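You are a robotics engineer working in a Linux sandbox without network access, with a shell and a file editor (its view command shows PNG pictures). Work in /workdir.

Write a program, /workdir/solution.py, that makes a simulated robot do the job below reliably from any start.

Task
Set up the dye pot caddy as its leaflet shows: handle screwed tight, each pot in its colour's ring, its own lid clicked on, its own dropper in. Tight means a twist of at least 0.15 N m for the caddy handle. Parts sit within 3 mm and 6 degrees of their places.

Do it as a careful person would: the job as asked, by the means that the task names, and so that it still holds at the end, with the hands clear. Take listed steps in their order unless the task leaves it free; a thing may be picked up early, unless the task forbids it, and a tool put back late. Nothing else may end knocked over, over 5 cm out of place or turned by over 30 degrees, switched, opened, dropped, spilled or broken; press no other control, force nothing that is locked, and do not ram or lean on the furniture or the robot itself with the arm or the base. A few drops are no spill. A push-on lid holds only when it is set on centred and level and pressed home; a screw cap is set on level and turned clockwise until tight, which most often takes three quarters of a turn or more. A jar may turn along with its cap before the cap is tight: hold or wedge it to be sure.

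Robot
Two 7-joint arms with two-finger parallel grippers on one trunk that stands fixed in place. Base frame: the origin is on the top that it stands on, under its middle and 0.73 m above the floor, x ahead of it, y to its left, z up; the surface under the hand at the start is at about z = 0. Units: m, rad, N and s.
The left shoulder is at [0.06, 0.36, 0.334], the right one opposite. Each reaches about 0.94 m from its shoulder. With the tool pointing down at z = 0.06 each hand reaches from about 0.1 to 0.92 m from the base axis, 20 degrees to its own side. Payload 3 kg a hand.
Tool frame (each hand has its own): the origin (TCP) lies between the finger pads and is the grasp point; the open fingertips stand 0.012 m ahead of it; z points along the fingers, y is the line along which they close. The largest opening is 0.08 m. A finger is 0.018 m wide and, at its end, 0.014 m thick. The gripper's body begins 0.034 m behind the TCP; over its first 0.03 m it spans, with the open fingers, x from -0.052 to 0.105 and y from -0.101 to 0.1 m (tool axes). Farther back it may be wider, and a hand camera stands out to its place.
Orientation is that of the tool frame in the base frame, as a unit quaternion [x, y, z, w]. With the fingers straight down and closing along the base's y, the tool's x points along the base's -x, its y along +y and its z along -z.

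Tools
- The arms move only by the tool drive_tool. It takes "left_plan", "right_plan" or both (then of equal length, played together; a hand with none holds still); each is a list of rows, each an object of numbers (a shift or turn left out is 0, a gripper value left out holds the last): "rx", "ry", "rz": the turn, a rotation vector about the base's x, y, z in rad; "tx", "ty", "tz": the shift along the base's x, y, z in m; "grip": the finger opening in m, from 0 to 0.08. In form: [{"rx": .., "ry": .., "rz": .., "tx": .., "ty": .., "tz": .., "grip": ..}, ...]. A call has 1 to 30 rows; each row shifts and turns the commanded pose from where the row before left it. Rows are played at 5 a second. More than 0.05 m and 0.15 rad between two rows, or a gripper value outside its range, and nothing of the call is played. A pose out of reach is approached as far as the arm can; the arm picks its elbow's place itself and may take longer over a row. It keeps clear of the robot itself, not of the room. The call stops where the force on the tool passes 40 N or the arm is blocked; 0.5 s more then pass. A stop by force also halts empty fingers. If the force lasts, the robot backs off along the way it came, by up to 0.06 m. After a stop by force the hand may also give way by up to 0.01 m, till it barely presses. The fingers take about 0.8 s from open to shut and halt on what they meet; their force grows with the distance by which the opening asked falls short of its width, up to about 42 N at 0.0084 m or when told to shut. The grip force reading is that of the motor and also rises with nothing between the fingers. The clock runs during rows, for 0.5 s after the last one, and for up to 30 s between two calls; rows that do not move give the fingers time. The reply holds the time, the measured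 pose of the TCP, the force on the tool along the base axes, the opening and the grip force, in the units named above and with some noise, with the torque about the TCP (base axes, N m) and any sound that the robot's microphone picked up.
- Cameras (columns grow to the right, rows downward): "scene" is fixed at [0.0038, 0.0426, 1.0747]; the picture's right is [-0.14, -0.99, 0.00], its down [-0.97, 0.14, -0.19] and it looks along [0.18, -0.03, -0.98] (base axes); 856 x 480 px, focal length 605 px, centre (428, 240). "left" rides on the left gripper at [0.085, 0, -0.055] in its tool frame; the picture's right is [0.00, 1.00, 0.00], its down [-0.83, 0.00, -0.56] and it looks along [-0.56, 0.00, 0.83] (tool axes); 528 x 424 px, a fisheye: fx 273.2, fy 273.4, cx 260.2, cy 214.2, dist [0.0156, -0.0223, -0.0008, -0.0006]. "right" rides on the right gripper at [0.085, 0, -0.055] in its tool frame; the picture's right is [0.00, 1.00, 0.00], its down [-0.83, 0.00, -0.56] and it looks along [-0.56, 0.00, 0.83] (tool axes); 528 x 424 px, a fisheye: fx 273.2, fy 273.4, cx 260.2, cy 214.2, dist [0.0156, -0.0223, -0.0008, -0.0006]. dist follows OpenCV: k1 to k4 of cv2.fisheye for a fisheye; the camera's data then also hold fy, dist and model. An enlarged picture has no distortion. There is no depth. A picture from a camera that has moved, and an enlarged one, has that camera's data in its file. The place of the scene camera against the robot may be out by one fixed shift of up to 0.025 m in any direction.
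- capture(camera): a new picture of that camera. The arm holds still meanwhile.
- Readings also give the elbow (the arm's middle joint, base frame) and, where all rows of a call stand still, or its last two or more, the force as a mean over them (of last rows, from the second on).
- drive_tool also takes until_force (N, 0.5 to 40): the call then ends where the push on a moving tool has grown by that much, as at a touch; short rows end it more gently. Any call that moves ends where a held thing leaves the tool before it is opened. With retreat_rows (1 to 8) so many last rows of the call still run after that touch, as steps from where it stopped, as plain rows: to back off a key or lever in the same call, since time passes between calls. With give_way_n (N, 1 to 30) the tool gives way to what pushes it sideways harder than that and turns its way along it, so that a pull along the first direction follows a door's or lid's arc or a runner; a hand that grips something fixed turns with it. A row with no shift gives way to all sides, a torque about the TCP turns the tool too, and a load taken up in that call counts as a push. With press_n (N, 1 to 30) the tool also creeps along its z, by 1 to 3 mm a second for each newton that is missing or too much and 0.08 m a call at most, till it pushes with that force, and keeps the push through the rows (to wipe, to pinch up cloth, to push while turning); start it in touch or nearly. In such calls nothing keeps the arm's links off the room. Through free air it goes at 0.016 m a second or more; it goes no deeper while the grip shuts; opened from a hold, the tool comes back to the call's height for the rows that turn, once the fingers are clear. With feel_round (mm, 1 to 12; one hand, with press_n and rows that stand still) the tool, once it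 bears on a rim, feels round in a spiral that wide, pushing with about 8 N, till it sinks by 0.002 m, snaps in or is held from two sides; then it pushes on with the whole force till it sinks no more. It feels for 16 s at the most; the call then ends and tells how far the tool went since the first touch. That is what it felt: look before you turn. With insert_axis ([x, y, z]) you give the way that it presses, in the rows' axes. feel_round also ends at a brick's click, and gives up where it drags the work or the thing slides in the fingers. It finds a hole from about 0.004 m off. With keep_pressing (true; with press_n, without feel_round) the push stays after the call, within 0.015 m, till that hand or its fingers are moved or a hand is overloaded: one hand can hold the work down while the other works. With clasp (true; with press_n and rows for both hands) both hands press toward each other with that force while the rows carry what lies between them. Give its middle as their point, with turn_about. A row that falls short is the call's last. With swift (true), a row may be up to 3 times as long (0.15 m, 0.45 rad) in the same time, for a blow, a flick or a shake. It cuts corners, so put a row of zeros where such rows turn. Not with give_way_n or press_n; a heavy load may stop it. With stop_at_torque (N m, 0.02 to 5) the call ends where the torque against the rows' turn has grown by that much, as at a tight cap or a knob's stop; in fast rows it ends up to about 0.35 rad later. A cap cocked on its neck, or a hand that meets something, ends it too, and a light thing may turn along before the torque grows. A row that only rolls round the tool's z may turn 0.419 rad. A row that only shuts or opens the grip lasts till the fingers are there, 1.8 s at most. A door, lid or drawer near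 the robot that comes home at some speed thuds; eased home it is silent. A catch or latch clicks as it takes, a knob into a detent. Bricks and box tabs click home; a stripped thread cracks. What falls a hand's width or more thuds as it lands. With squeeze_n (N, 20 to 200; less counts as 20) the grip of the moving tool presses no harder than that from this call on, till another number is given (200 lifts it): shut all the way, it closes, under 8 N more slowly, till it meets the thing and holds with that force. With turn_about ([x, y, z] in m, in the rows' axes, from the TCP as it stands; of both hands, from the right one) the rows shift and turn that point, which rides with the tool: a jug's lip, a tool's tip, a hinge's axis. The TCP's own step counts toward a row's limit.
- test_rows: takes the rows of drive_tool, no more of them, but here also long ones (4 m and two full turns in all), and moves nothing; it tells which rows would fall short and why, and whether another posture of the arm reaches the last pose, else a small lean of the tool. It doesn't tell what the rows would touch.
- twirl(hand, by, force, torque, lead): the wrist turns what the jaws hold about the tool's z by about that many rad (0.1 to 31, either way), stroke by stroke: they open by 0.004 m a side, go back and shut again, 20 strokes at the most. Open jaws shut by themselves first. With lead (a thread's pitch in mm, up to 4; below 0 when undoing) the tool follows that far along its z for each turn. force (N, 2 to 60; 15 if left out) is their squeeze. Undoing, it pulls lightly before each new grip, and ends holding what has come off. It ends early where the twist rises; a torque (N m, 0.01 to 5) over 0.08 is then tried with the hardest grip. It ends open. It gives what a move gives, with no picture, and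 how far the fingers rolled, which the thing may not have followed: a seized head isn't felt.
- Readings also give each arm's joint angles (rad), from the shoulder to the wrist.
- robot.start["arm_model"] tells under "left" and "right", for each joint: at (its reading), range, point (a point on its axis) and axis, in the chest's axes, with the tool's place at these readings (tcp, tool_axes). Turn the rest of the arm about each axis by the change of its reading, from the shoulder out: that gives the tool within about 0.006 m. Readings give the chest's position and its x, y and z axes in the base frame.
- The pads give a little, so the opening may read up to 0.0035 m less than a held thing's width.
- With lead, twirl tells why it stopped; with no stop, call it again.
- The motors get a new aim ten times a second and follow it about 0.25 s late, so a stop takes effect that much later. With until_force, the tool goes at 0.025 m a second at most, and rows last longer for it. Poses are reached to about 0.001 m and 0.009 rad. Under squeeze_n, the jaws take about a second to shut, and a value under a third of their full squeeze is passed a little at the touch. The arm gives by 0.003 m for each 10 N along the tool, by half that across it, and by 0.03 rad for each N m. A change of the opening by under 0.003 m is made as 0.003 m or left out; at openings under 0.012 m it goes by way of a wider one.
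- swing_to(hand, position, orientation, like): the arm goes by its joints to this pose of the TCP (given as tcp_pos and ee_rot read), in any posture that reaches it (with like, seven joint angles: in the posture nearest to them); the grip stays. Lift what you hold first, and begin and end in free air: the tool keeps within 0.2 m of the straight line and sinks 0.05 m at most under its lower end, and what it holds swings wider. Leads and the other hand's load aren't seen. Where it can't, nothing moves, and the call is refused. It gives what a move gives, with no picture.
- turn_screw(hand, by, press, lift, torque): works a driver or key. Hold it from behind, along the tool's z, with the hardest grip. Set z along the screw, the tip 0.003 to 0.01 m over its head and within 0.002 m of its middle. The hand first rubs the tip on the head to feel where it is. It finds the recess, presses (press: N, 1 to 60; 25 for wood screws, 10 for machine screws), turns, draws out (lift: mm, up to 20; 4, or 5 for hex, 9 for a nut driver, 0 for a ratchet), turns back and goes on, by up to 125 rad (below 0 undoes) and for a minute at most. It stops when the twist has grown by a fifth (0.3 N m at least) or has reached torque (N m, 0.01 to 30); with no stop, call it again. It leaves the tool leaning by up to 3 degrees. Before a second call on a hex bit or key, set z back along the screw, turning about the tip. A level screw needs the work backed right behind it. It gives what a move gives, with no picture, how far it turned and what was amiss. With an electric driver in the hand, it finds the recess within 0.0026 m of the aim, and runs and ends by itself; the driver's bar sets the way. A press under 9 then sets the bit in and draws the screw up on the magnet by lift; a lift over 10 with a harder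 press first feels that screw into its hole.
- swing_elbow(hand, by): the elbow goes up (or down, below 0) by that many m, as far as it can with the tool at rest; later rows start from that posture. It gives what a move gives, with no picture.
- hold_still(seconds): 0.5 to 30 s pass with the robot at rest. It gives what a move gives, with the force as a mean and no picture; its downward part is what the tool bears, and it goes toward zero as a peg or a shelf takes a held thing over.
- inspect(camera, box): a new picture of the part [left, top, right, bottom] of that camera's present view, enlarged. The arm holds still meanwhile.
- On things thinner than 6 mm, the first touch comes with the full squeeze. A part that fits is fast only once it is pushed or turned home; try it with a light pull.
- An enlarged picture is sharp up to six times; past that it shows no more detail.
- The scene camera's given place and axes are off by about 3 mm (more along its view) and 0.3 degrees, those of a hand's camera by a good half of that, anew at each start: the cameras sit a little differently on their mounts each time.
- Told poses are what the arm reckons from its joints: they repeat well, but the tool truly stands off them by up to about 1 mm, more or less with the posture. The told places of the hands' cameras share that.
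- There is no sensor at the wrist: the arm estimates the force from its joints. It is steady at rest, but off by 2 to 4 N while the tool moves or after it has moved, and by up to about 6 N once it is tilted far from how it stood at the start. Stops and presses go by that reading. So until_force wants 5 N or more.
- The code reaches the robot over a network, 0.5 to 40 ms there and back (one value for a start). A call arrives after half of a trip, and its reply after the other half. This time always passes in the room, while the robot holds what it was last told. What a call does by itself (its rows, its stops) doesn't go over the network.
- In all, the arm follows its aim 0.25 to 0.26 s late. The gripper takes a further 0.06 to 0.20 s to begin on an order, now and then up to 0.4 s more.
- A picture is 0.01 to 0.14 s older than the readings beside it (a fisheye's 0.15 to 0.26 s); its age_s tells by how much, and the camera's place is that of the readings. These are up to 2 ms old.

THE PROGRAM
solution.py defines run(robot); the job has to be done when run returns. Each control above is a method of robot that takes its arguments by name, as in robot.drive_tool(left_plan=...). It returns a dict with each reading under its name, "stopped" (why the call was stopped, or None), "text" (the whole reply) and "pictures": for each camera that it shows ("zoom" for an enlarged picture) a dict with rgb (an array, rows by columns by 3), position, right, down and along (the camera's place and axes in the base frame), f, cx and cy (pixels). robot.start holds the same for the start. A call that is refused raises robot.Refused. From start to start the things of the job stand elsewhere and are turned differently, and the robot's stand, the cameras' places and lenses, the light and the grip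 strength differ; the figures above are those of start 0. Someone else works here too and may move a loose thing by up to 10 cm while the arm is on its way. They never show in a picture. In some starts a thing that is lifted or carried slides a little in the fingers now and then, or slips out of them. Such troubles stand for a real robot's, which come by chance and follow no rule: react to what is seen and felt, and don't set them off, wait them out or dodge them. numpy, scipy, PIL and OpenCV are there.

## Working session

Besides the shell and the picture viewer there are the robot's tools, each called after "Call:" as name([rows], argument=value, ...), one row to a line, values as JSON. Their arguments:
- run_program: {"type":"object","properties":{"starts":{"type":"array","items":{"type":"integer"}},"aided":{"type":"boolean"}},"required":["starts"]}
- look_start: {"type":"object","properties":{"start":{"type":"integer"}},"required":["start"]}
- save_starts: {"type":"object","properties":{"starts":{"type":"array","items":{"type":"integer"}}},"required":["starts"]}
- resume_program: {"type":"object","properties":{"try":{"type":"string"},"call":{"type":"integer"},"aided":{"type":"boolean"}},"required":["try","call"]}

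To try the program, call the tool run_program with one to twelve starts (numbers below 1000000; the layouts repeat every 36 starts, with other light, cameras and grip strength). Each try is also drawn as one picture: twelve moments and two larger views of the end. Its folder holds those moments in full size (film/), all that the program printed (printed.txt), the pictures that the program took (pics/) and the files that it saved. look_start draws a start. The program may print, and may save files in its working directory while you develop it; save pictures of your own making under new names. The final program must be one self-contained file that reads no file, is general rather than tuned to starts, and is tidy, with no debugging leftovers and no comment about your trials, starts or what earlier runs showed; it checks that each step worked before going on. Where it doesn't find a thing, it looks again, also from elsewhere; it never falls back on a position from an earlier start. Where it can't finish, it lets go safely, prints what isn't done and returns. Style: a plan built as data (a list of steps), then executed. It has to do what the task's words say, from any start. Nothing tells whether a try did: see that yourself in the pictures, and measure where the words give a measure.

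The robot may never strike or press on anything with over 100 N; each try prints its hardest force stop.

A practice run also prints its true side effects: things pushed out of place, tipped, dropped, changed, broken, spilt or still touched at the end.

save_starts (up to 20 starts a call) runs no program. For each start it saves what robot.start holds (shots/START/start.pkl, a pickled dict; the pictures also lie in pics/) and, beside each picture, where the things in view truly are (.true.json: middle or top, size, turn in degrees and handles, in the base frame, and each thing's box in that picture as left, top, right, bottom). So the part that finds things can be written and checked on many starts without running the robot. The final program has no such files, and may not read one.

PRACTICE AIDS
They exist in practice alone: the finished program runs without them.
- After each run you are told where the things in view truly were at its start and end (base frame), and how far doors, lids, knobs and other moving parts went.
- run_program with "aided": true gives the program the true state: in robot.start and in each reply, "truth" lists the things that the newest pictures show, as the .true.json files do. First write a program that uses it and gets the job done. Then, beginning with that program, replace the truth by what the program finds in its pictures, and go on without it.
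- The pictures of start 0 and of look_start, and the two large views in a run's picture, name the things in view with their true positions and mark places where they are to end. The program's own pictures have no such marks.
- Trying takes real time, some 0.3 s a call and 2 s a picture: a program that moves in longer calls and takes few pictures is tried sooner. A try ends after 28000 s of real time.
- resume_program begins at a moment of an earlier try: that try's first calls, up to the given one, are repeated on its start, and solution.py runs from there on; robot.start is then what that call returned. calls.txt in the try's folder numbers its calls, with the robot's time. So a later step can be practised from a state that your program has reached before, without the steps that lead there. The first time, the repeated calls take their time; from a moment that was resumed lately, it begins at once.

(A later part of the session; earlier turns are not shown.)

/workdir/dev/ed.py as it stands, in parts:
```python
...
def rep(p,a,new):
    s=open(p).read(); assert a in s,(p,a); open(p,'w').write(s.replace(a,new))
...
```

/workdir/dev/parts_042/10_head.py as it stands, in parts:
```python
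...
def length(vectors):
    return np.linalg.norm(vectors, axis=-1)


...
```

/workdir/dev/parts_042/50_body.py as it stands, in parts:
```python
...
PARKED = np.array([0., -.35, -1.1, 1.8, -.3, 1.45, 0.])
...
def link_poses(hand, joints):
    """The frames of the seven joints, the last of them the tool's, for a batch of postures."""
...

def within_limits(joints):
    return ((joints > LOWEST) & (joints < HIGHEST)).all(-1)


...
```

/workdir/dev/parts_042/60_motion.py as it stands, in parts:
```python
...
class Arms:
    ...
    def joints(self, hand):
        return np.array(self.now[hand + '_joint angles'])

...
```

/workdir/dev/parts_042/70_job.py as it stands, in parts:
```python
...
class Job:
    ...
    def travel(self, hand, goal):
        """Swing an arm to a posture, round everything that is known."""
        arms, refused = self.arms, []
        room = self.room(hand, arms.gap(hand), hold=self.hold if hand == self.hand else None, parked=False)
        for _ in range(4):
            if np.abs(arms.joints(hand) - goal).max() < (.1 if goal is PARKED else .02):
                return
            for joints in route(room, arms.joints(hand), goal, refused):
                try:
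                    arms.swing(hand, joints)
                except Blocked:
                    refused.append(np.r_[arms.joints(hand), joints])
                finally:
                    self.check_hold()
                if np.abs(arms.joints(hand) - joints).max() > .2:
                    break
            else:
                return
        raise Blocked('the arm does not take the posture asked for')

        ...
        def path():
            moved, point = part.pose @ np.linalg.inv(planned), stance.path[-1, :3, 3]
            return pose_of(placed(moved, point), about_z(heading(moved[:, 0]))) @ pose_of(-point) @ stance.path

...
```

```bash
cd /workdir; python - <<'E'
import sys; sys.path.insert(0,'dev')
from ed import *
rep(B,'''def within_limits(joints):''','''def alike(hand, a, b):
    """Whether two postures give the same tool pose and elbow; with the upper arm upright their joints may differ."""
    one, other = link_poses(hand, [a, b]).swapaxes(0, 1)
    return np.allclose(one[6], other[6], atol=.015) and length(one[3, :3, 3] - other[3, :3, 3]) < .025


def within_limits(joints):''')
rep(J,'''            if np.abs(arms.joints(hand) - goal).max() < (.1 if goal is PARKED else .02):
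''','''            if alike(hand, arms.joints(hand), goal):
''')
E
dev/build.sh dev/tail.py; diff -r dev/parts dev/parts_042; cat dev/parts/*.py | awk 'length>120' ; cat dev/parts/30_vision.py
```

```text
2066 solution.py
diff -r dev/parts/50_body.py dev/parts_042/50_body.py
56,61d55
< def alike(hand, a, b):
<     """Whether two postures give the same tool pose and elbow; with the upper arm upright their joints may differ."""
<     one, other = link_poses(hand, [a, b]).swapaxes(0, 1)
<     return np.allclose(one[6], other[6], atol=.015) and length(one[3, :3, 3] - other[3, :3, 3]) < .025
< 
< 
diff -r dev/parts/70_job.py dev/parts_042/70_job.py
51c51
<             if alike(hand, arms.joints(hand), goal):
---
>             if np.abs(arms.joints(hand) - goal).max() < (.1 if goal is PARKED else .02):
# ------------------------------------------------------------------------------------------ vision

ROUND = np.stack([np.cos(np.arange(49) * np.pi / 24), np.sin(np.arange(49) * np.pi / 24)], -1)
# A finger pad as its hand's camera sees it, in mm: outward from its face, and across the line of sight.
PAD_OUTLINE = ((12.8, .8), (8.6, 12.4), (-1.7, 12.3), (-2.8, 10.4), (-2.5, 8.8), (-4.4, 7.7), (-5.3, 4.9),
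               (-5.3, 2.), (-4.6, -.3), (-2.9, -1.7), (-3.8, -3.8), (-2.6, -8.4), (5.1, -8.7), (12., -.3))


def white_of(rgb):
    """The colour cast of a camera, from a picture that shows mostly table and gripper."""
    pixels = rgb.reshape(-1, 3).astype(float)
    pixels = pixels[pixels.min(1) > 40]
    for _ in range(2):
        tints = pixels / pixels.mean(1, keepdims=True)
        white = np.median(tints, 0)
        pixels = pixels[length(tints - white) < .1]
    return white


def colour_maps(rgb, white):
    """For each colour, how surely each pixel shows it, from 0 to 1."""
    smooth = cv2.GaussianBlur((rgb / white).astype(np.float32), (0, 0), .7)
    hue, sat, value = cv2.split(cv2.cvtColor(smooth, cv2.COLOR_RGB2HSV))
    sat = sat * value / (value + 3) * ramp(value, 12, 24)

    def near(middle, full, none):
        return ramp(np.abs((hue - middle + 180) % 360 - 180), none, full)

    golden = ramp((hue - 37.5) / 5 + (sat - .55) / .25, -.5, .5)
    return {'red': near(0, 9, 21) * ramp(sat, .22, .48),
            'yellow': near(44, 12, 26) * ramp(sat, .28, .55) * golden,
            'green': near(131, 30, 60) * ramp(sat, .14, .38),
            'blue': near(222, 14, 30) * ramp(sat, .22, .46),
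            'other': near(290, 40, 50) * ramp(sat, .3, .45),
            'pale': ramp(sat, .38, .22) * ramp(value, 30, 60),
            'wood': near(32, 12, 20) * ramp(sat, .14, .30) * (1 - golden * ramp(sat, .28, .55))}


class Picture:
    """A picture of a hand camera, with the pose and the finger gap of that hand and the camera's place on it."""

    def __init__(self, data, white, tool, gap, mount=None):
        self.eye = np.array(data['position']) if mount is None else placed(tool, mount)
        self.axes = np.array([data['right'], data['down'], data['along']])
        self.focal = np.array([data['f'], data.get('fy') or data['f']])
        self.centre = np.array([data['cx'], data['cy']]) - .5
        self.dist = data.get('dist')
        self.size = np.array(data['rgb'].shape[1::-1])
        self.maps = colour_maps(data['rgb'], white)
        self.smooth = cv2.GaussianBlur(data['rgb'].astype(np.float32), (0, 0), .7)
        self.tool, self.from_base, self.gap = tool, np.linalg.inv(tool), gap
        self.hidden = None

    def _bent(self, angle):
        return np.polyval([*self.dist[::-1], 1], angle ** 2)

    def project(self, points):
        seen = (points - self.eye) @ self.axes.T
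        if self.dist is None:
            return seen[..., :2] / np.maximum(seen[..., 2:], 1e-3) * self.focal + self.centre
        side = length(seen[..., :2])[..., None] + 1e-12
        angle = np.minimum(np.arctan2(side, seen[..., 2:]), 1.5)
        return seen[..., :2] / side * angle * self._bent(angle) * self.focal + self.centre

    def on_level(self, pixels, height):
        """Where the rays through these pixels meet a level plane."""
        flat = (pixels - self.centre) / self.focal
        if self.dist is not None:
            angle = side = length(flat)[..., None] + 1e-12
            for _ in range(4):
                angle = side / self._bent(angle)
            flat = flat / side * np.tan(np.minimum(angle, 1.5))
        rays = flat @ self.axes[:2] + self.axes[2]
        return self.eye + rays * (height - self.eye[2]) / np.minimum(rays[..., 2:], -1e-3)

    def shows(self, points):
        """Which points lie in the picture, and not behind the hand's own body or fingers or what is hidden."""
        pixels = self.project(points)
        inside = ((pixels > 3) & (pixels < self.size - 4)).all(-1)
        if self.hidden is not None:
            columns, rows = np.moveaxis(np.clip(pixels, 0, self.size - 1).astype(int), -1, 0)
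            inside &= self.hidden[rows, columns] == 0
        eye = placed(self.from_base, self.eye)
        rays = placed(self.from_base, points) - eye
        inside &= rays @ (self.from_base[:3, :3] @ self.axes[2]) > np.cos(1.03) * length(rays)
        inside &= rays[..., 2] > -.38 * rays[..., 0]
        for x in (.011, 0., -.011):
            share = (x - eye[0]) / np.minimum(rays[..., 0], -1e-6)
            _, y, z = np.moveaxis(eye + share[..., None] * rays, -1, 0)
            out = np.abs(y) - self.gap / 2
            inside &= ~((share < 1.03) & (z < .014) & (out > -.002) & (out < .018 - np.minimum(z, 0)))
        return inside

    def sample(self, image, pixels):
        grid = np.clip(pixels, -9, 9999).astype(np.float32)
        return cv2.remap(image, grid[..., 0], grid[..., 1], cv2.INTER_LINEAR, borderMode=cv2.BORDER_REPLICATE)

    def paint(self, mask, points, value=1):
        """Fill the convex outline of these points."""
        pixels = np.clip(self.project(points.reshape(-1, 3)), -4000, 4000)
        cv2.fillConvexPoly(mask, cv2.convexHull(np.int32(pixels * 16)), value, shift=4)

    def silhouette(self, model, pose):
        mask = np.zeros(self.size[::-1], np.uint8)
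        for _, profile, offset in model:
            circles = placed(pose @ offset, surface(profile)[2])
            for pair in zip(circles, circles[1:]):
                self.paint(mask, np.array(pair))
        return mask

    def hide(self, model, pose):
        """Take note of a thing in the way, so that nothing is looked for behind it."""
        mask = cv2.dilate(self.silhouette(model, pose), np.ones((11, 11)))
        self.hidden = mask if self.hidden is None else mask | self.hidden

    def blobs(self, colour):
        outlines, _ = cv2.findContours(np.uint8(self.maps[colour] > .5), cv2.RETR_EXTERNAL, cv2.CHAIN_APPROX_NONE)
        return [outline[:, 0].astype(float) for outline in outlines if len(outline) > 20]


def mount_of(picture):
    """Where a camera truly sits in its tool's frame, by where it sees the open finger pads."""
    corners = np.array(PAD_OUTLINE) / 1000
    sides = np.roll(corners, -1, 0) - corners
    flat = np.concatenate([corners + share * sides for share in (.2, .4, .6, .8)])
    out = np.tile(sides[:, ::-1] * [1, -1] / length(sides)[:, None], (4, 1))
    weights = np.tile(length(sides), 8)

    def misfit(error, step):
        rims = np.array([flat - step * out, flat + step * out])
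        points = [.003, picture.gap / 2, -.002] + rims @ [[0, 1, 0], [.55, 0, .835]]
        points = np.concatenate([points, points * [1, -1, 1]], 1) - error
        inside, outside = picture.sample(picture.smooth, picture.project(placed(picture.tool, points))).mean(-1)
        return -weights @ np.minimum((outside - inside) / (outside + inside + 20), .3)

    error = np.zeros(3)
    for step in (.0015, .0005):
        simplex = error + np.r_[np.zeros((1, 3)), np.eye(3) * step]
        error = minimize(misfit, error, (step,), 'Nelder-Mead',
                         options={'initial_simplex': simplex, 'xatol': 2e-5, 'fatol': 1}).x
    return placed(picture.from_base, picture.eye) + error * (length(error) < .008)


@lru_cache(maxsize=None)
def surface(profile):
    """Points and normals of a round piece, as grids along and around it, and its circles."""
    def spun(rows):
        rows = np.array(rows)[:, None]
        return np.concatenate([rows[..., :1] * ROUND, rows[..., 1:] + 0 * ROUND[:, :1]], -1)

    points, normals = [profile[0]], [(0., -1.)]
    for a, b in zip(np.array(profile), np.array(profile[1:])):
        count = 2 + int(length(b - a) / .003)
        points += list(np.linspace(a, b, count))
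        normals += [np.array([b[1] - a[1], a[0] - b[0]]) / length(b - a)] * count
    return spun(points + [profile[-1]]), spun(normals + [(0., 1.)]), spun(profile)


def outline(picture, model, pose):
    """For each piece: its colour, the points of its outline that the picture shows, their normals."""
    mask = None
    for colour, profile, offset in model:
        frame = pose @ offset
        grid = np.concatenate([placed(frame, surface(profile)[0]), surface(profile)[1] @ frame[:3, :3].T], -1)
        facing = ((picture.eye - grid[..., :3]) * grid[..., 3:]).sum(-1)
        found = []
        for one, other in ((np.s_[:-1], np.s_[1:]), (np.s_[:, :-1], np.s_[:, 1:])):
            turns = facing[one] * facing[other] < 0
            share = (facing[one][turns] / (facing[one][turns] - facing[other][turns]))[:, None]
            found.append(grid[one][turns] * (1 - share) + grid[other][turns] * share)
        found = np.concatenate(found)
        found = found[picture.shows(found[:, :3])]
        if len(found):
            mask = picture.silhouette(model, pose) if mask is None else mask
            points, normals = found[:, :3], found[:, 3:] / length(found[:, 3:])[:, None]
            pixel = length(points - picture.eye)[:, None] / picture.focal[0]
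            free = picture.sample(mask, picture.project(points + 2.5 * pixel * normals)[None])[0] == 0
            if free.any():
                yield colour, points[free], normals[free]


def edges(picture, model, pose, reach):
    """Look for the colour's edge across the outline. Gives points, normals, offsets, clearness."""
    found = [np.zeros((0, 8))]
    for colour, points, normals in outline(picture, model, pose):
        span = np.maximum(reach, 3 * length(points - picture.eye) / picture.focal[0])
        steps = span[:, None] * np.linspace(-1, 1, 40)
        pixels = picture.project(points[:, None] + steps[..., None] * normals[:, None])
        values = picture.sample(picture.maps[colour], pixels)
        if picture.dist is None and reach < .0025:      # seen edge-on, a glossy wall mirrors what is round it
            rgb = picture.sample(picture.smooth, pixels)
            contrast = length(rgb - rgb[:, -6:].mean(1, keepdims=True))
            contrast = contrast / np.maximum(contrast[:, :12].mean(1, keepdims=True), 24)
            values = np.maximum(values * (colour != 'pale'), ramp(contrast, .25, .75))
        sums = np.cumsum(values - .5, 1)
        last = np.clip(sums.argmax(1), 2, 36)
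        peak = sums[np.arange(len(last)), last]
        clear = peak / (last + 1) - (sums[:, -1] - peak) / (39 - last)
        found.append(np.c_[points, normals, span * (2 * last - 38) / 39, np.clip(clear, 0, 1)])
    found = np.concatenate(found)
    return found[:, :3], found[:, 3:6], found[:, 6], found[:, 7]


def agreement(picture, model, pose, slack):
    """How much of a model's outline the picture bears out, from 0 to 1."""
    points, _, offsets, clear = edges(picture, model, pose, 2.5 * slack)
    slack = np.maximum(slack, 1.2 * length(points - picture.eye) / picture.focal[0])
    return (clear / (1 + (offsets / slack / 1.5) ** 4)).sum() / max(len(clear), 10)


def share_in_view(picture, model, pose):
    return np.mean([picture.shows(placed(pose @ offset, surface(profile)[2])).mean() for _, profile, offset in model])


def fit(pictures, model, pose, spread, reaches, pivot=None):
    """Move a model till its outline lies on the edges in the pictures.

    spread: how far it may be off in shift and turn (six numbers, or a 6 x 6 matrix of such ways).
    reaches: how far from the outline the edges are looked for, round by round.
    """
    ways = np.diag(spread) if np.ndim(spread) == 1 else spread
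    pivot = pose[:3, 3] if pivot is None else pivot
    first, moved = pose, np.zeros(6)
    for reach in reaches:
        found = [edges(picture, model, pose, reach) for picture in pictures]
        points, normals, offsets, clear = (np.concatenate(column) for column in zip(*found))
        slopes = np.c_[normals, np.cross(points - pivot, normals)] @ ways
        wanted, weights = offsets + slopes @ moved, ramp(clear, .3, .8)
        for scale in (reach, reach / 2, reach / 4):
            weighted = slopes.T * weights / (1 + ((wanted - slopes @ moved) / scale) ** 2) ** 2 / (reach / 2) ** 2
            moved = np.linalg.solve(weighted @ slopes + np.eye(6), weighted @ wanted)
        shift, turn = (ways @ moved)[:3], turn_by((ways @ moved)[3:])
        pose = pose_of(pivot + shift + turn @ (first[:3, 3] - pivot), turn @ first[:3, :3])
    return pose


def patches(picture, piece, rest):
    """Patches of a piece's colour and size: where its middle would be, and their long direction."""
    colour, profile, offset = piece
    radius, low, high = max(r for r, _ in profile), profile[0][1], profile[-1][1]
    middle = placed(rest @ offset, UP * (low + high) / 2)
    for blob in picture.blobs(colour):
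        points = picture.on_level(blob, middle[2])[:, :2]
        centre, sides, angle = cv2.minAreaRect(np.float32(points))
        if 1.1 * radius < min(sides) and max(sides) < 4 * radius + 2 * (high - low):
            yield np.array(centre), angle * DEG + (np.pi / 2 if sides[1] > sides[0] else 0), middle[:2]


def guesses(picture, model, rest):
    """Poses in which a model could explain patches of the picture; rest is its pose at the origin."""
    def pose(centre, middle, yaw):
        return pose_of([*centre, 0], about_z(yaw)) @ shifted(rest, [*-middle, 0])

    found = [list(patches(picture, piece, rest)) for piece in model]
    if len(model) == 1:
        for centre, along, middle in found[0]:
            for yaw in (along, along + np.pi) if abs(rest[2, 2]) < .5 else (0.,):
                yield pose(centre, middle, yaw)
    for ones, others in itertools.combinations(found, 2):
        for (a, _, own_a), (b, _, own_b) in itertools.product(ones, others):
            if abs(length(b - a) / length(own_b - own_a) - 1) < .12:
                yield pose((a + b) / 2, (own_a + own_b) / 2, heading(b - a) - heading(own_b - own_a))


def search(pictures, model, rest, allowed):
    """All poses of a model that the pictures bear out, each with the weight of the evidence."""
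    spread = np.array([.01, .01, .001, 0, 0, .15 if len(model) > 1 or abs(rest[2, 2]) < .5 else 0])
    found = []
    for picture in pictures:
        for guess in filter(allowed, guesses(picture, model, rest)):
            if any(np.abs(guess - pose)[:3, 3].max() < .008 and np.abs(guess - pose).max() < .2 for _, pose in found):
                continue
            pose = fit([picture], model, guess, spread, (.012, .006))
            if agreement(picture, model, pose, .0015) < .4:
                continue
            pose, weight = fit(pictures, model, pose, spread, (.008, .005)), 0.
            for view in pictures:
                share = share_in_view(view, model, pose)
                if share > .3:
                    own = fit([view], model, pose, spread / 10, (.005,))
                    weight += max(agreement(view, model, own, .0015) - .45, -.12) * share ** 2
            found.append((weight, pose))
    return found


def rays_near(pictures, clues, point, reach, count):
    """Rays of the pictures that pass a point within some reach: directions, moments, and their pixels' clues."""
    found, random = [], np.random.default_rng(0)
    for picture, clue in zip(pictures, clues):
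        targets = point + random.uniform(-reach, reach, (count // len(pictures), 2)) @ picture.axes[:2]
        ways = (targets - picture.eye) / length(targets - picture.eye)[:, None]
        found.append(np.c_[ways, np.cross(picture.eye, ways), picture.sample(clue, picture.project(targets)[None])[0]])
    found = np.concatenate(found).astype(np.float32)
    return np.split(found[np.abs(found[:, 6]) > .05], (3, 6), 1)


def clues_met(spec, feet, axes, rays):
    """For many poses of a part, given by its lower end and its axis: the sum of the clues on the rays that meet it."""
    (ways, moments, clues), feet, axes = rays, feet.astype(np.float32), axes.astype(np.float32)
    along = axes @ ways.T
    across = 1.000001 - along ** 2
    miss = (axes @ moments.T - np.cross(axes, feet) @ ways.T) ** 2 / across
    nearest = (axes @ np.cross(ways, moments).T + along * (feet @ ways.T) - (axes * feet).sum(1)[:, None]) / across
    slant = across / (along ** 2 + 1e-6)
    met = miss < np.interp(nearest, *np.array(spec.profile).T[::-1], 0, 0) ** 2
    for radius, height in spec.profile:
        met |= miss + slant * (nearest - height) ** 2 < radius ** 2
    return (met @ clues)[:, 0]


def likely_poses(pictures, clues, part, point):
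    """The poses near a point, one each way up, in which a part explains the most."""
    spec, random = part.spec, np.random.default_rng(0)
    height = (spec.profile[0][1] + spec.profile[-1 - 2 * (part.kind == 'lid')][1]) / 2
    size, rim = max(spec.height - height, spec.radius), np.array(spec.profile + spec.tube)

    def improved(points, axes, rays, spreads):
        for spread in spreads:
            feet = points - height * axes
            lowest = (feet[:, 2:] + axes[:, 2:] * rim[:, 1] - length(axes[:, :2])[:, None] * rim[:, 0]).min(1)
            best = np.argsort(-clues_met(spec, feet, axes, rays) * ramp(lowest, -.012, -.002))[:60].repeat(15)
            shifts, turns = random.normal(0, spread, (2, len(best), 3))
            points, axes = points[best] + shifts, axes[best] + turns / size
            axes /= length(axes)[:, None]
        return points[:1], axes[:1]

    points, axes = improved(point + random.normal(0, size / 2, (6000, 3)), Rotation.random(6000, 0).apply(UP),
                            rays_near(pictures, clues, point, 2 * size + .01, 4000), (.008, .006, .004, .003, 0))
    rays = rays_near(pictures, clues, points[0], size + .015, 6000)
    for way in (1, -1):
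        (middle,), (axis,) = improved(points, way * axes, rays, (.004, .003, .002, .001, .0005, 0))
        yield pose_of(middle, about_z(heading(axis)) @ about_y(np.arccos(axis[2]))) @ pose_of(-height * UP)


def hole_seen(picture, pose):
    """How much darker a lid's hole is than the rim round it, at the end that faces the camera."""
    height = LID_HOLE[int((picture.eye - pose[:3, 3]) @ pose[:3, 2] > 0)]
    circles = placed(pose, [np.c_[ROUND * radius, [height] * len(ROUND)] for radius in (.003, .0075)])
    hole, rim = picture.sample(picture.smooth, picture.project(circles)).max(-1).mean(-1)
    return 1 - hole / (rim + 1) if picture.shows(circles).all() else 0.
```

```bash
cd /workdir; cat dev/parts/40_world.py; cat dev/sum.sh
```

```text
# -------------------------------------------------------------------------- what stands on the table

def solid(centre, top, half=(0., 0.), radius=0., yaw=0., taper=0.):
    """A rounded box that stands on the table; with taper it narrows upward like a tent."""
    return [centre[0], centre[1], np.cos(yaw), np.sin(yaw), *half, radius, top, taper]


def distance_to(solids, points):
    """The distance from each point to the nearest solid, below 0 inside one."""
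    x, y, cos, sin, half_u, half_v, radius, top, taper = np.array(solids, np.float32).T
    points = np.asarray(points, np.float32)
    dx, dy, z = points[..., :1] - x, points[..., 1:2] - y, points[..., 2:]
    u = (np.abs(dx * cos + dy * sin) - half_u + taper * z) / np.hypot(1, taper)
    v = np.abs(dy * cos - dx * sin) - half_v
    side = np.hypot(np.maximum(u, 0), np.maximum(v, 0)) + np.minimum(np.maximum(u, v), 0) - radius
    over = z - top
    return (np.hypot(np.maximum(side, 0), np.maximum(over, 0)) + np.minimum(np.maximum(side, over), 0)).min(-1)


def corners_of(one, margin):
    x, y, cos, sin, half_u, half_v, radius, top, taper = one
    rim = ROUND[1::3]
    flats = [(np.sign(rim) * [half_u - taper * z, half_v] + rim * (radius + margin), z) for z in (0, top + margin)]
    return np.concatenate([np.c_[flat @ [[cos, sin], [-sin, cos]] + [x, y], np.full(len(rim), z)] for flat, z in flats])


def solid_of(part, pose):
    ends = placed(pose, [[0, 0, 0], [0, 0, part.spec.height]])
    radius = part.spec.radius if part.kind != 'handle' or lies(pose) else .019
    top = ends[:, 2].max() + radius * np.sin(lean_of(pose))
    return solid(ends.mean(0), top, (length((ends[1] - ends[0])[:2]) / 2, 0), radius, heading(ends[1] - ends[0]))


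def tent(front, half):
    depth = LEAFLET_TOP * np.tan(LEAFLET_LEAN)
    return solid(placed(front, [depth, 0, 0]), LEAFLET_TOP, (depth, half), .003, heading(front[:, 0]),
                 np.tan(LEAFLET_LEAN))


def accounted_for(picture, known, margin=.008):
    """The pixels that the known solids may cover."""
    mask = np.zeros(picture.size[::-1], np.uint8)
    for corners in (corners_of(one, margin) for one in known):
        if picture.shows(np.r_[corners, [corners.mean(0)]]).any():
            picture.paint(mask, corners)
    return mask


def strange_pixels(picture, accounted, colours):
    """The pixels of these colours that are not accounted for."""
    strange = np.uint8(np.max([picture.maps[colour] for colour in colours], 0) > .5) & ~accounted
    return cv2.morphologyEx(strange, cv2.MORPH_OPEN, np.ones((3, 3)))


def taken_up(pictures, known, palettes, points):
    """For each set of colours: which points lie on strange pixels in most pictures, and on bare ones in no near one."""
    votes, views = np.zeros((len(palettes), *points.shape[:-1])), 0
    for picture in pictures:
        accounted, pixels = accounted_for(picture, known), picture.project(points).reshape(len(points), -1, 2)
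        shown, near = picture.shows(points), length(points - picture.eye) < .6
        plain = shown & near & (picture.sample(accounted, pixels).reshape(shown.shape) == 0)
        views += shown
        for vote, colours in zip(votes, palettes):
            strange = cv2.dilate(strange_pixels(picture, accounted, colours), np.ones((5, 5)))
            vote += np.where(picture.sample(strange, pixels).reshape(shown.shape), shown, plain * -len(pictures))
    return votes > .7 * views


class World:
    """Where the parts, the caddy, the leaflet and all other things are."""

    def __init__(self):
        self.handle = Part('handle', 'wood')
        self.parts = [self.handle] + [Part(kind, colour) for kind in ('pot', 'lid', 'dropper') for colour in COLOURS]
        self.caddy = self.leaflet = self.block = None
        self.others = [solid((.4, 0), .15, (.4, 1.2)), solid((.65, 0), .28, (.22, 1.2))]    # till they are seen
        self.strangers = []                 # the same, as seen before anything fell

    def part(self, kind, colour):
        return next(part for part in self.parts if (part.kind, part.colour) == (kind, colour))

    def caddy_model(self, colours=COLOURS):
        return [(colour, stack(part.kind for part in self.parts if part.home and part.colour == colour),
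                 pose_of([*RINGS[colour], 0])) for colour in colours]

    def place_of(self, part):
        """The pose of a part when it is home."""
        return self.caddy @ pose_of([*RINGS.get(part.colour, (0, 0)), part.spec.seat])

    def located(self, but=()):
        """The parts whose poses are known, each with its pose."""
        return [(part, self.place_of(part) if part.home else part.pose) for part in self.parts
                if part not in but and (part.home or part.pose is not None)]

    def board(self):
        return solid(self.caddy[:, 3], BOARD_TOP, (BOARD_HALF, BOARD_HALF), yaw=heading(self.caddy[:, 0]))

    def known(self, but=()):
        solids = [solid_of(part, pose) for part, pose in self.located(but)]
        if self.caddy is not None:
            solids.append(self.board())
        if self.leaflet is not None:
            solids.append(tent(self.leaflet, LEAFLET_HALF))
        return solids

    def solids(self, but=()):
        wall = None if self.leaflet is None else solid((self.leaflet[0, 3] + LEAFLET_TO_WALL + .5, 0), 2., (.5, 2.))
        return self.known(but) + self.others + ROBOT_STAND + [one for one in (self.block, wall) if one]

    def under(self, part):
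        """The parts that are home in the same ring."""
        return [one for one in self.parts if one.home and one.colour == part.colour and one is not part]

    def sighting(self, pictures, part):
        """How much better the pictures bear out a ring with this part on it than without it."""
        before, scores = part.home, []
        for part.home in (True, False):
            model = self.caddy_model([part.colour])
            poses = [fit([one], model, self.caddy, [.001, .001, .0003, 0, 0, 0], (.003, .0015)) for one in pictures]
            scores.append([agreement(one, model, pose, .0009) for one, pose in zip(pictures, poses)])
        part.home = before
        return np.mean(np.subtract(*scores))

    def read(self, pictures):
        """Find everything anew in pictures of the whole table. Gives the parts that were not found."""
        def best(found, earlier):
            weight, pose = max(found, key=lambda one: one[0], default=(0, None))
            return pose if weight > .15 else earlier

        def open_to_parts(pose):
            point = pose[:3, 3] * [1, 1, 0]
            return -.2 < point[0] < .8 and abs(point[1]) < .8 and distance_to(closed, point) > 0

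        self.leaflet = best(search(pictures, LEAFLET, np.eye(4), lambda pose: pose[0, 0] > .7), self.leaflet)
        closed = ROBOT_STAND[:1] + ([] if self.leaflet is None else [tent(self.leaflet, LEAFLET_HALF)])
        self.caddy = best(search(pictures, self.caddy_model(), np.eye(4), open_to_parts), self.caddy)
        loose = [part for part in self.parts if not part.home]
        if self.caddy is None or self.leaflet is None:
            return loose
        for part in loose:
            part.pose = None
        closed = self.known()
        found = [(weight * likely, pose, part) for part in loose for rest, likely in part.rests()
                 for weight, pose in search(pictures, part.model, rest, open_to_parts)]
        for weight, pose, part in sorted(found, key=lambda one: -one[0]):
            if weight > .15 and part.pose is None and distance_to(self.known(), part.middle(pose)) > .004:
                part.pose = pose
        waiting = [part.pose[:2, 3] for part in loose if part.spec.tube and part.pose is not None and not part.lying]
        if len(waiting) == len(COLOURS):
            centre, sides, angle = cv2.minAreaRect(np.float32(waiting))
            self.block = solid(centre, BLOCK_TOP, np.array(sides) / 2 + BLOCK_RIM, yaw=angle * DEG)
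        return [part for part in loose if part.pose is None]

    def read_others(self, pictures):
        """Find all that does not belong to the job."""
        self.others = self.leaflets_beside(pictures)
        self.others += self.clutter(pictures)
        self.strangers = self.strangers or self.others

    def leaflets_beside(self, pictures):
        """Tents for the leaflets of other jobs, which stand in one row with ours."""
        tents = []
        for side in (1, -1):
            across, height = np.meshgrid(side * np.arange(LEAFLET_HALF + .06, .9, .01), np.arange(.03, .22, .01))
            points = self.leaflet[:3, 3] + np.stack([height * np.tan(LEAFLET_LEAN), across, height], -1)
            drawn = np.flatnonzero(taken_up(pictures, self.known(), [COLOURS], points)[0].sum(0) > 1)
            edge = across[0, drawn[0] if len(drawn) else -1] - side * LEAFLET_MARGIN
            tents.append(tent(pose_of(self.leaflet[:3, 3] + [0, edge + side * .4, 0]), .4))
        return tents

    def clutter(self, pictures):
        """Boxes round all other coloured things."""
        step, known, boxes = .006, self.known() + self.others, []
        grid = np.stack(np.meshgrid(np.arange(0, .7, step), np.arange(-.8, .8, step), np.arange(.015, .14, .012),
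                                    indexing='ij'), -1)
        for taken in taken_up(pictures, known, [(colour,) for colour in COLOURS + ('other',)], grid):
            tops = (taken * grid[..., 2]).max(-1)
            for level in (.01, .045, .08):
                count, labels = cv2.connectedComponents(np.uint8(tops > level))
                for cells in (labels == label for label in range(1, count)):
                    if taken[cells].sum() > 5:
                        centre, sides, angle = cv2.minAreaRect(np.float32(grid[..., 0, :2][cells]))
                        top = tops[cells].max() + .012 if level > .07 else min(tops[cells].max() + .012, level + .04)
                        boxes.append(solid(centre, top, np.array(sides) / 2, step / 2, angle * DEG))
        return boxes

    def clues(self, picture, part, on_board=False):
        """For each pixel, from -1 to 1, how it speaks against or for a fallen part on its ray."""
        wooden = [self.board()] + [self.block] * bool(self.block)
        alike = accounted_for(picture, [tent(self.leaflet, LEAFLET_HALF)] + self.strangers)
        hiding = accounted_for(picture, wooden[on_board:] + ROBOT_STAND, 0)
        if part is self.handle:
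            alike |= accounted_for(picture, wooden, .002)
            for ring, (radius, value) in itertools.product(RINGS.values(), ((.034, 0), (.028, 1))):
                for mask in (alike, hiding):
                    picture.paint(mask, placed(self.caddy, [[*rim, BOARD_TOP] for rim in ring + ROUND * radius]), value)
        else:
            alike |= picture.silhouette(self.caddy_model([part.colour]), self.caddy)
        for other, pose in self.located([part]):
            (alike if other.colour == part.colour else hiding)[picture.silhouette(other.whole_model, pose) > 0] = 1
        alike, colour = cv2.dilate(alike, np.ones((3, 3))), picture.maps[part.colour]
        shown = picture.shows(picture.on_level(np.indices(picture.size).T, .02))
        return (colour * (1 - alike) - (1 - colour) * (1 - (alike | hiding))) * shown

    def whereabouts(self, pictures, part):
        """Points at which a fallen part may be, the most likely first."""
        grid = np.stack(np.meshgrid(np.arange(-.1, .72, .008), self.leaflet[1, 3] + np.arange(-.52, .52, .008),
                                    np.arange(.01, .12, .008)), -1)
        votes = sum(picture.sample(self.clues(picture, part), picture.project(grid.reshape(len(grid), -1, 3)))
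                    for picture in pictures)
        heaps = uniform_filter(np.maximum(votes, 0).reshape(grid.shape[:3]) ** 2, 3)
        points = [] if part.pose is None else [part.middle(part.pose)]
        for _ in range(2):
            near = length(grid - grid[heaps == heaps.max()][0]) < part.spec.height / 2 + .02
            points.append(np.average(grid[near], 0, heaps[near] ** 2 + 1e-9))
            heaps[near] = 0
        points.insert(-1, part.middle(self.place_of(part)))
        return [point for k, point in enumerate(points) if all(length(point - other) > .04 for other in points[:k])]

    def trace(self, pictures, close, part, point):
        """The pose of a fallen part near a point, however it has come to rest, and the weight of the evidence."""
        def weight(pose):
            rays = rays_near(close, clues[-len(close):], part.middle(pose), size, 20000)
            share = clues_met(spec, pose[None, :3, 3], pose[None, :3, 2], rays)[0] / 20000 * 4 * size ** 2 / area
            signs = [agreement(picture, part.model, pose, .001) + (part.kind == 'lid' and hole_seen(picture, pose))
                     for picture in close]
            return (share + np.mean(signs)) * (.7 if spec.tube and lean_of(pose) > 135 * DEG else 1)

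        spec, on_board = part.spec, bool(distance_to([self.board()], point * [1, 1, 0]) < -.005)
        size, area = spec.height / 2 + .025, max(2 * np.trapezoid(*np.array(spec.profile).T), np.pi * spec.radius ** 2)
        clues = [self.clues(picture, part, on_board) for picture in pictures + close]
        found = list(likely_poses(pictures + close, clues, part, point))
        found += [fit(close, part.model, pose, [.001] * 3 + [.03] * 3, (.003, .0015), part.middle(pose))
                  for pose in found]
        expected = [self.place_of(part)]
        if part.pose is not None:
            expected.append(fit(close, part.model, part.pose, [.003, .003, .0003, 0, 0, .05], CLOSE_REACHES[1:]))
        return max([(weight(pose), pose) for pose in found] + [(1.1 * weight(pose), pose) for pose in expected],
                   key=lambda one: one[0])

    def settle(self, part, pose):
        """Take note of where a fallen part is. It may have fallen into its place, but a lid needs its click."""
        part.home = part.kind in ('pot', 'dropper') and part.agree(pose, self.place_of(part))
        part.pose, part.astray = (None, False) if part.home else (pose, True)
#!/bin/bash
# anomalies of tries
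for r in "$@"; do echo "== $r $(tail -1 $r/log.txt)"
grep -E 'seat False|TROUBLE|REFUSED|NONE|SHORT|thud|put_down|tighten turned|Traceback|take False|look_in_hand by.*(-|[ \[])([3-9]|[1-9][0-9])\.[0-9]*[] ].*swing' $r/log.txt | sed -E 's/ +/ /g; s/height //; s/swing_to was refused: //; s/; nothing moved//; s/SHORT row ([0-9]) \(row [0-9]: the arm would/SHORT\1/; s/; no clear.*//; s/^ ?([0-9]+) [0-9.]+ /\1 /' | cut -c1-${W:-110} | tr '\n' '|'; echo; done
```

```bash
pkill -f dev/synth.py; cd /workdir
```

```text
(no output)
```

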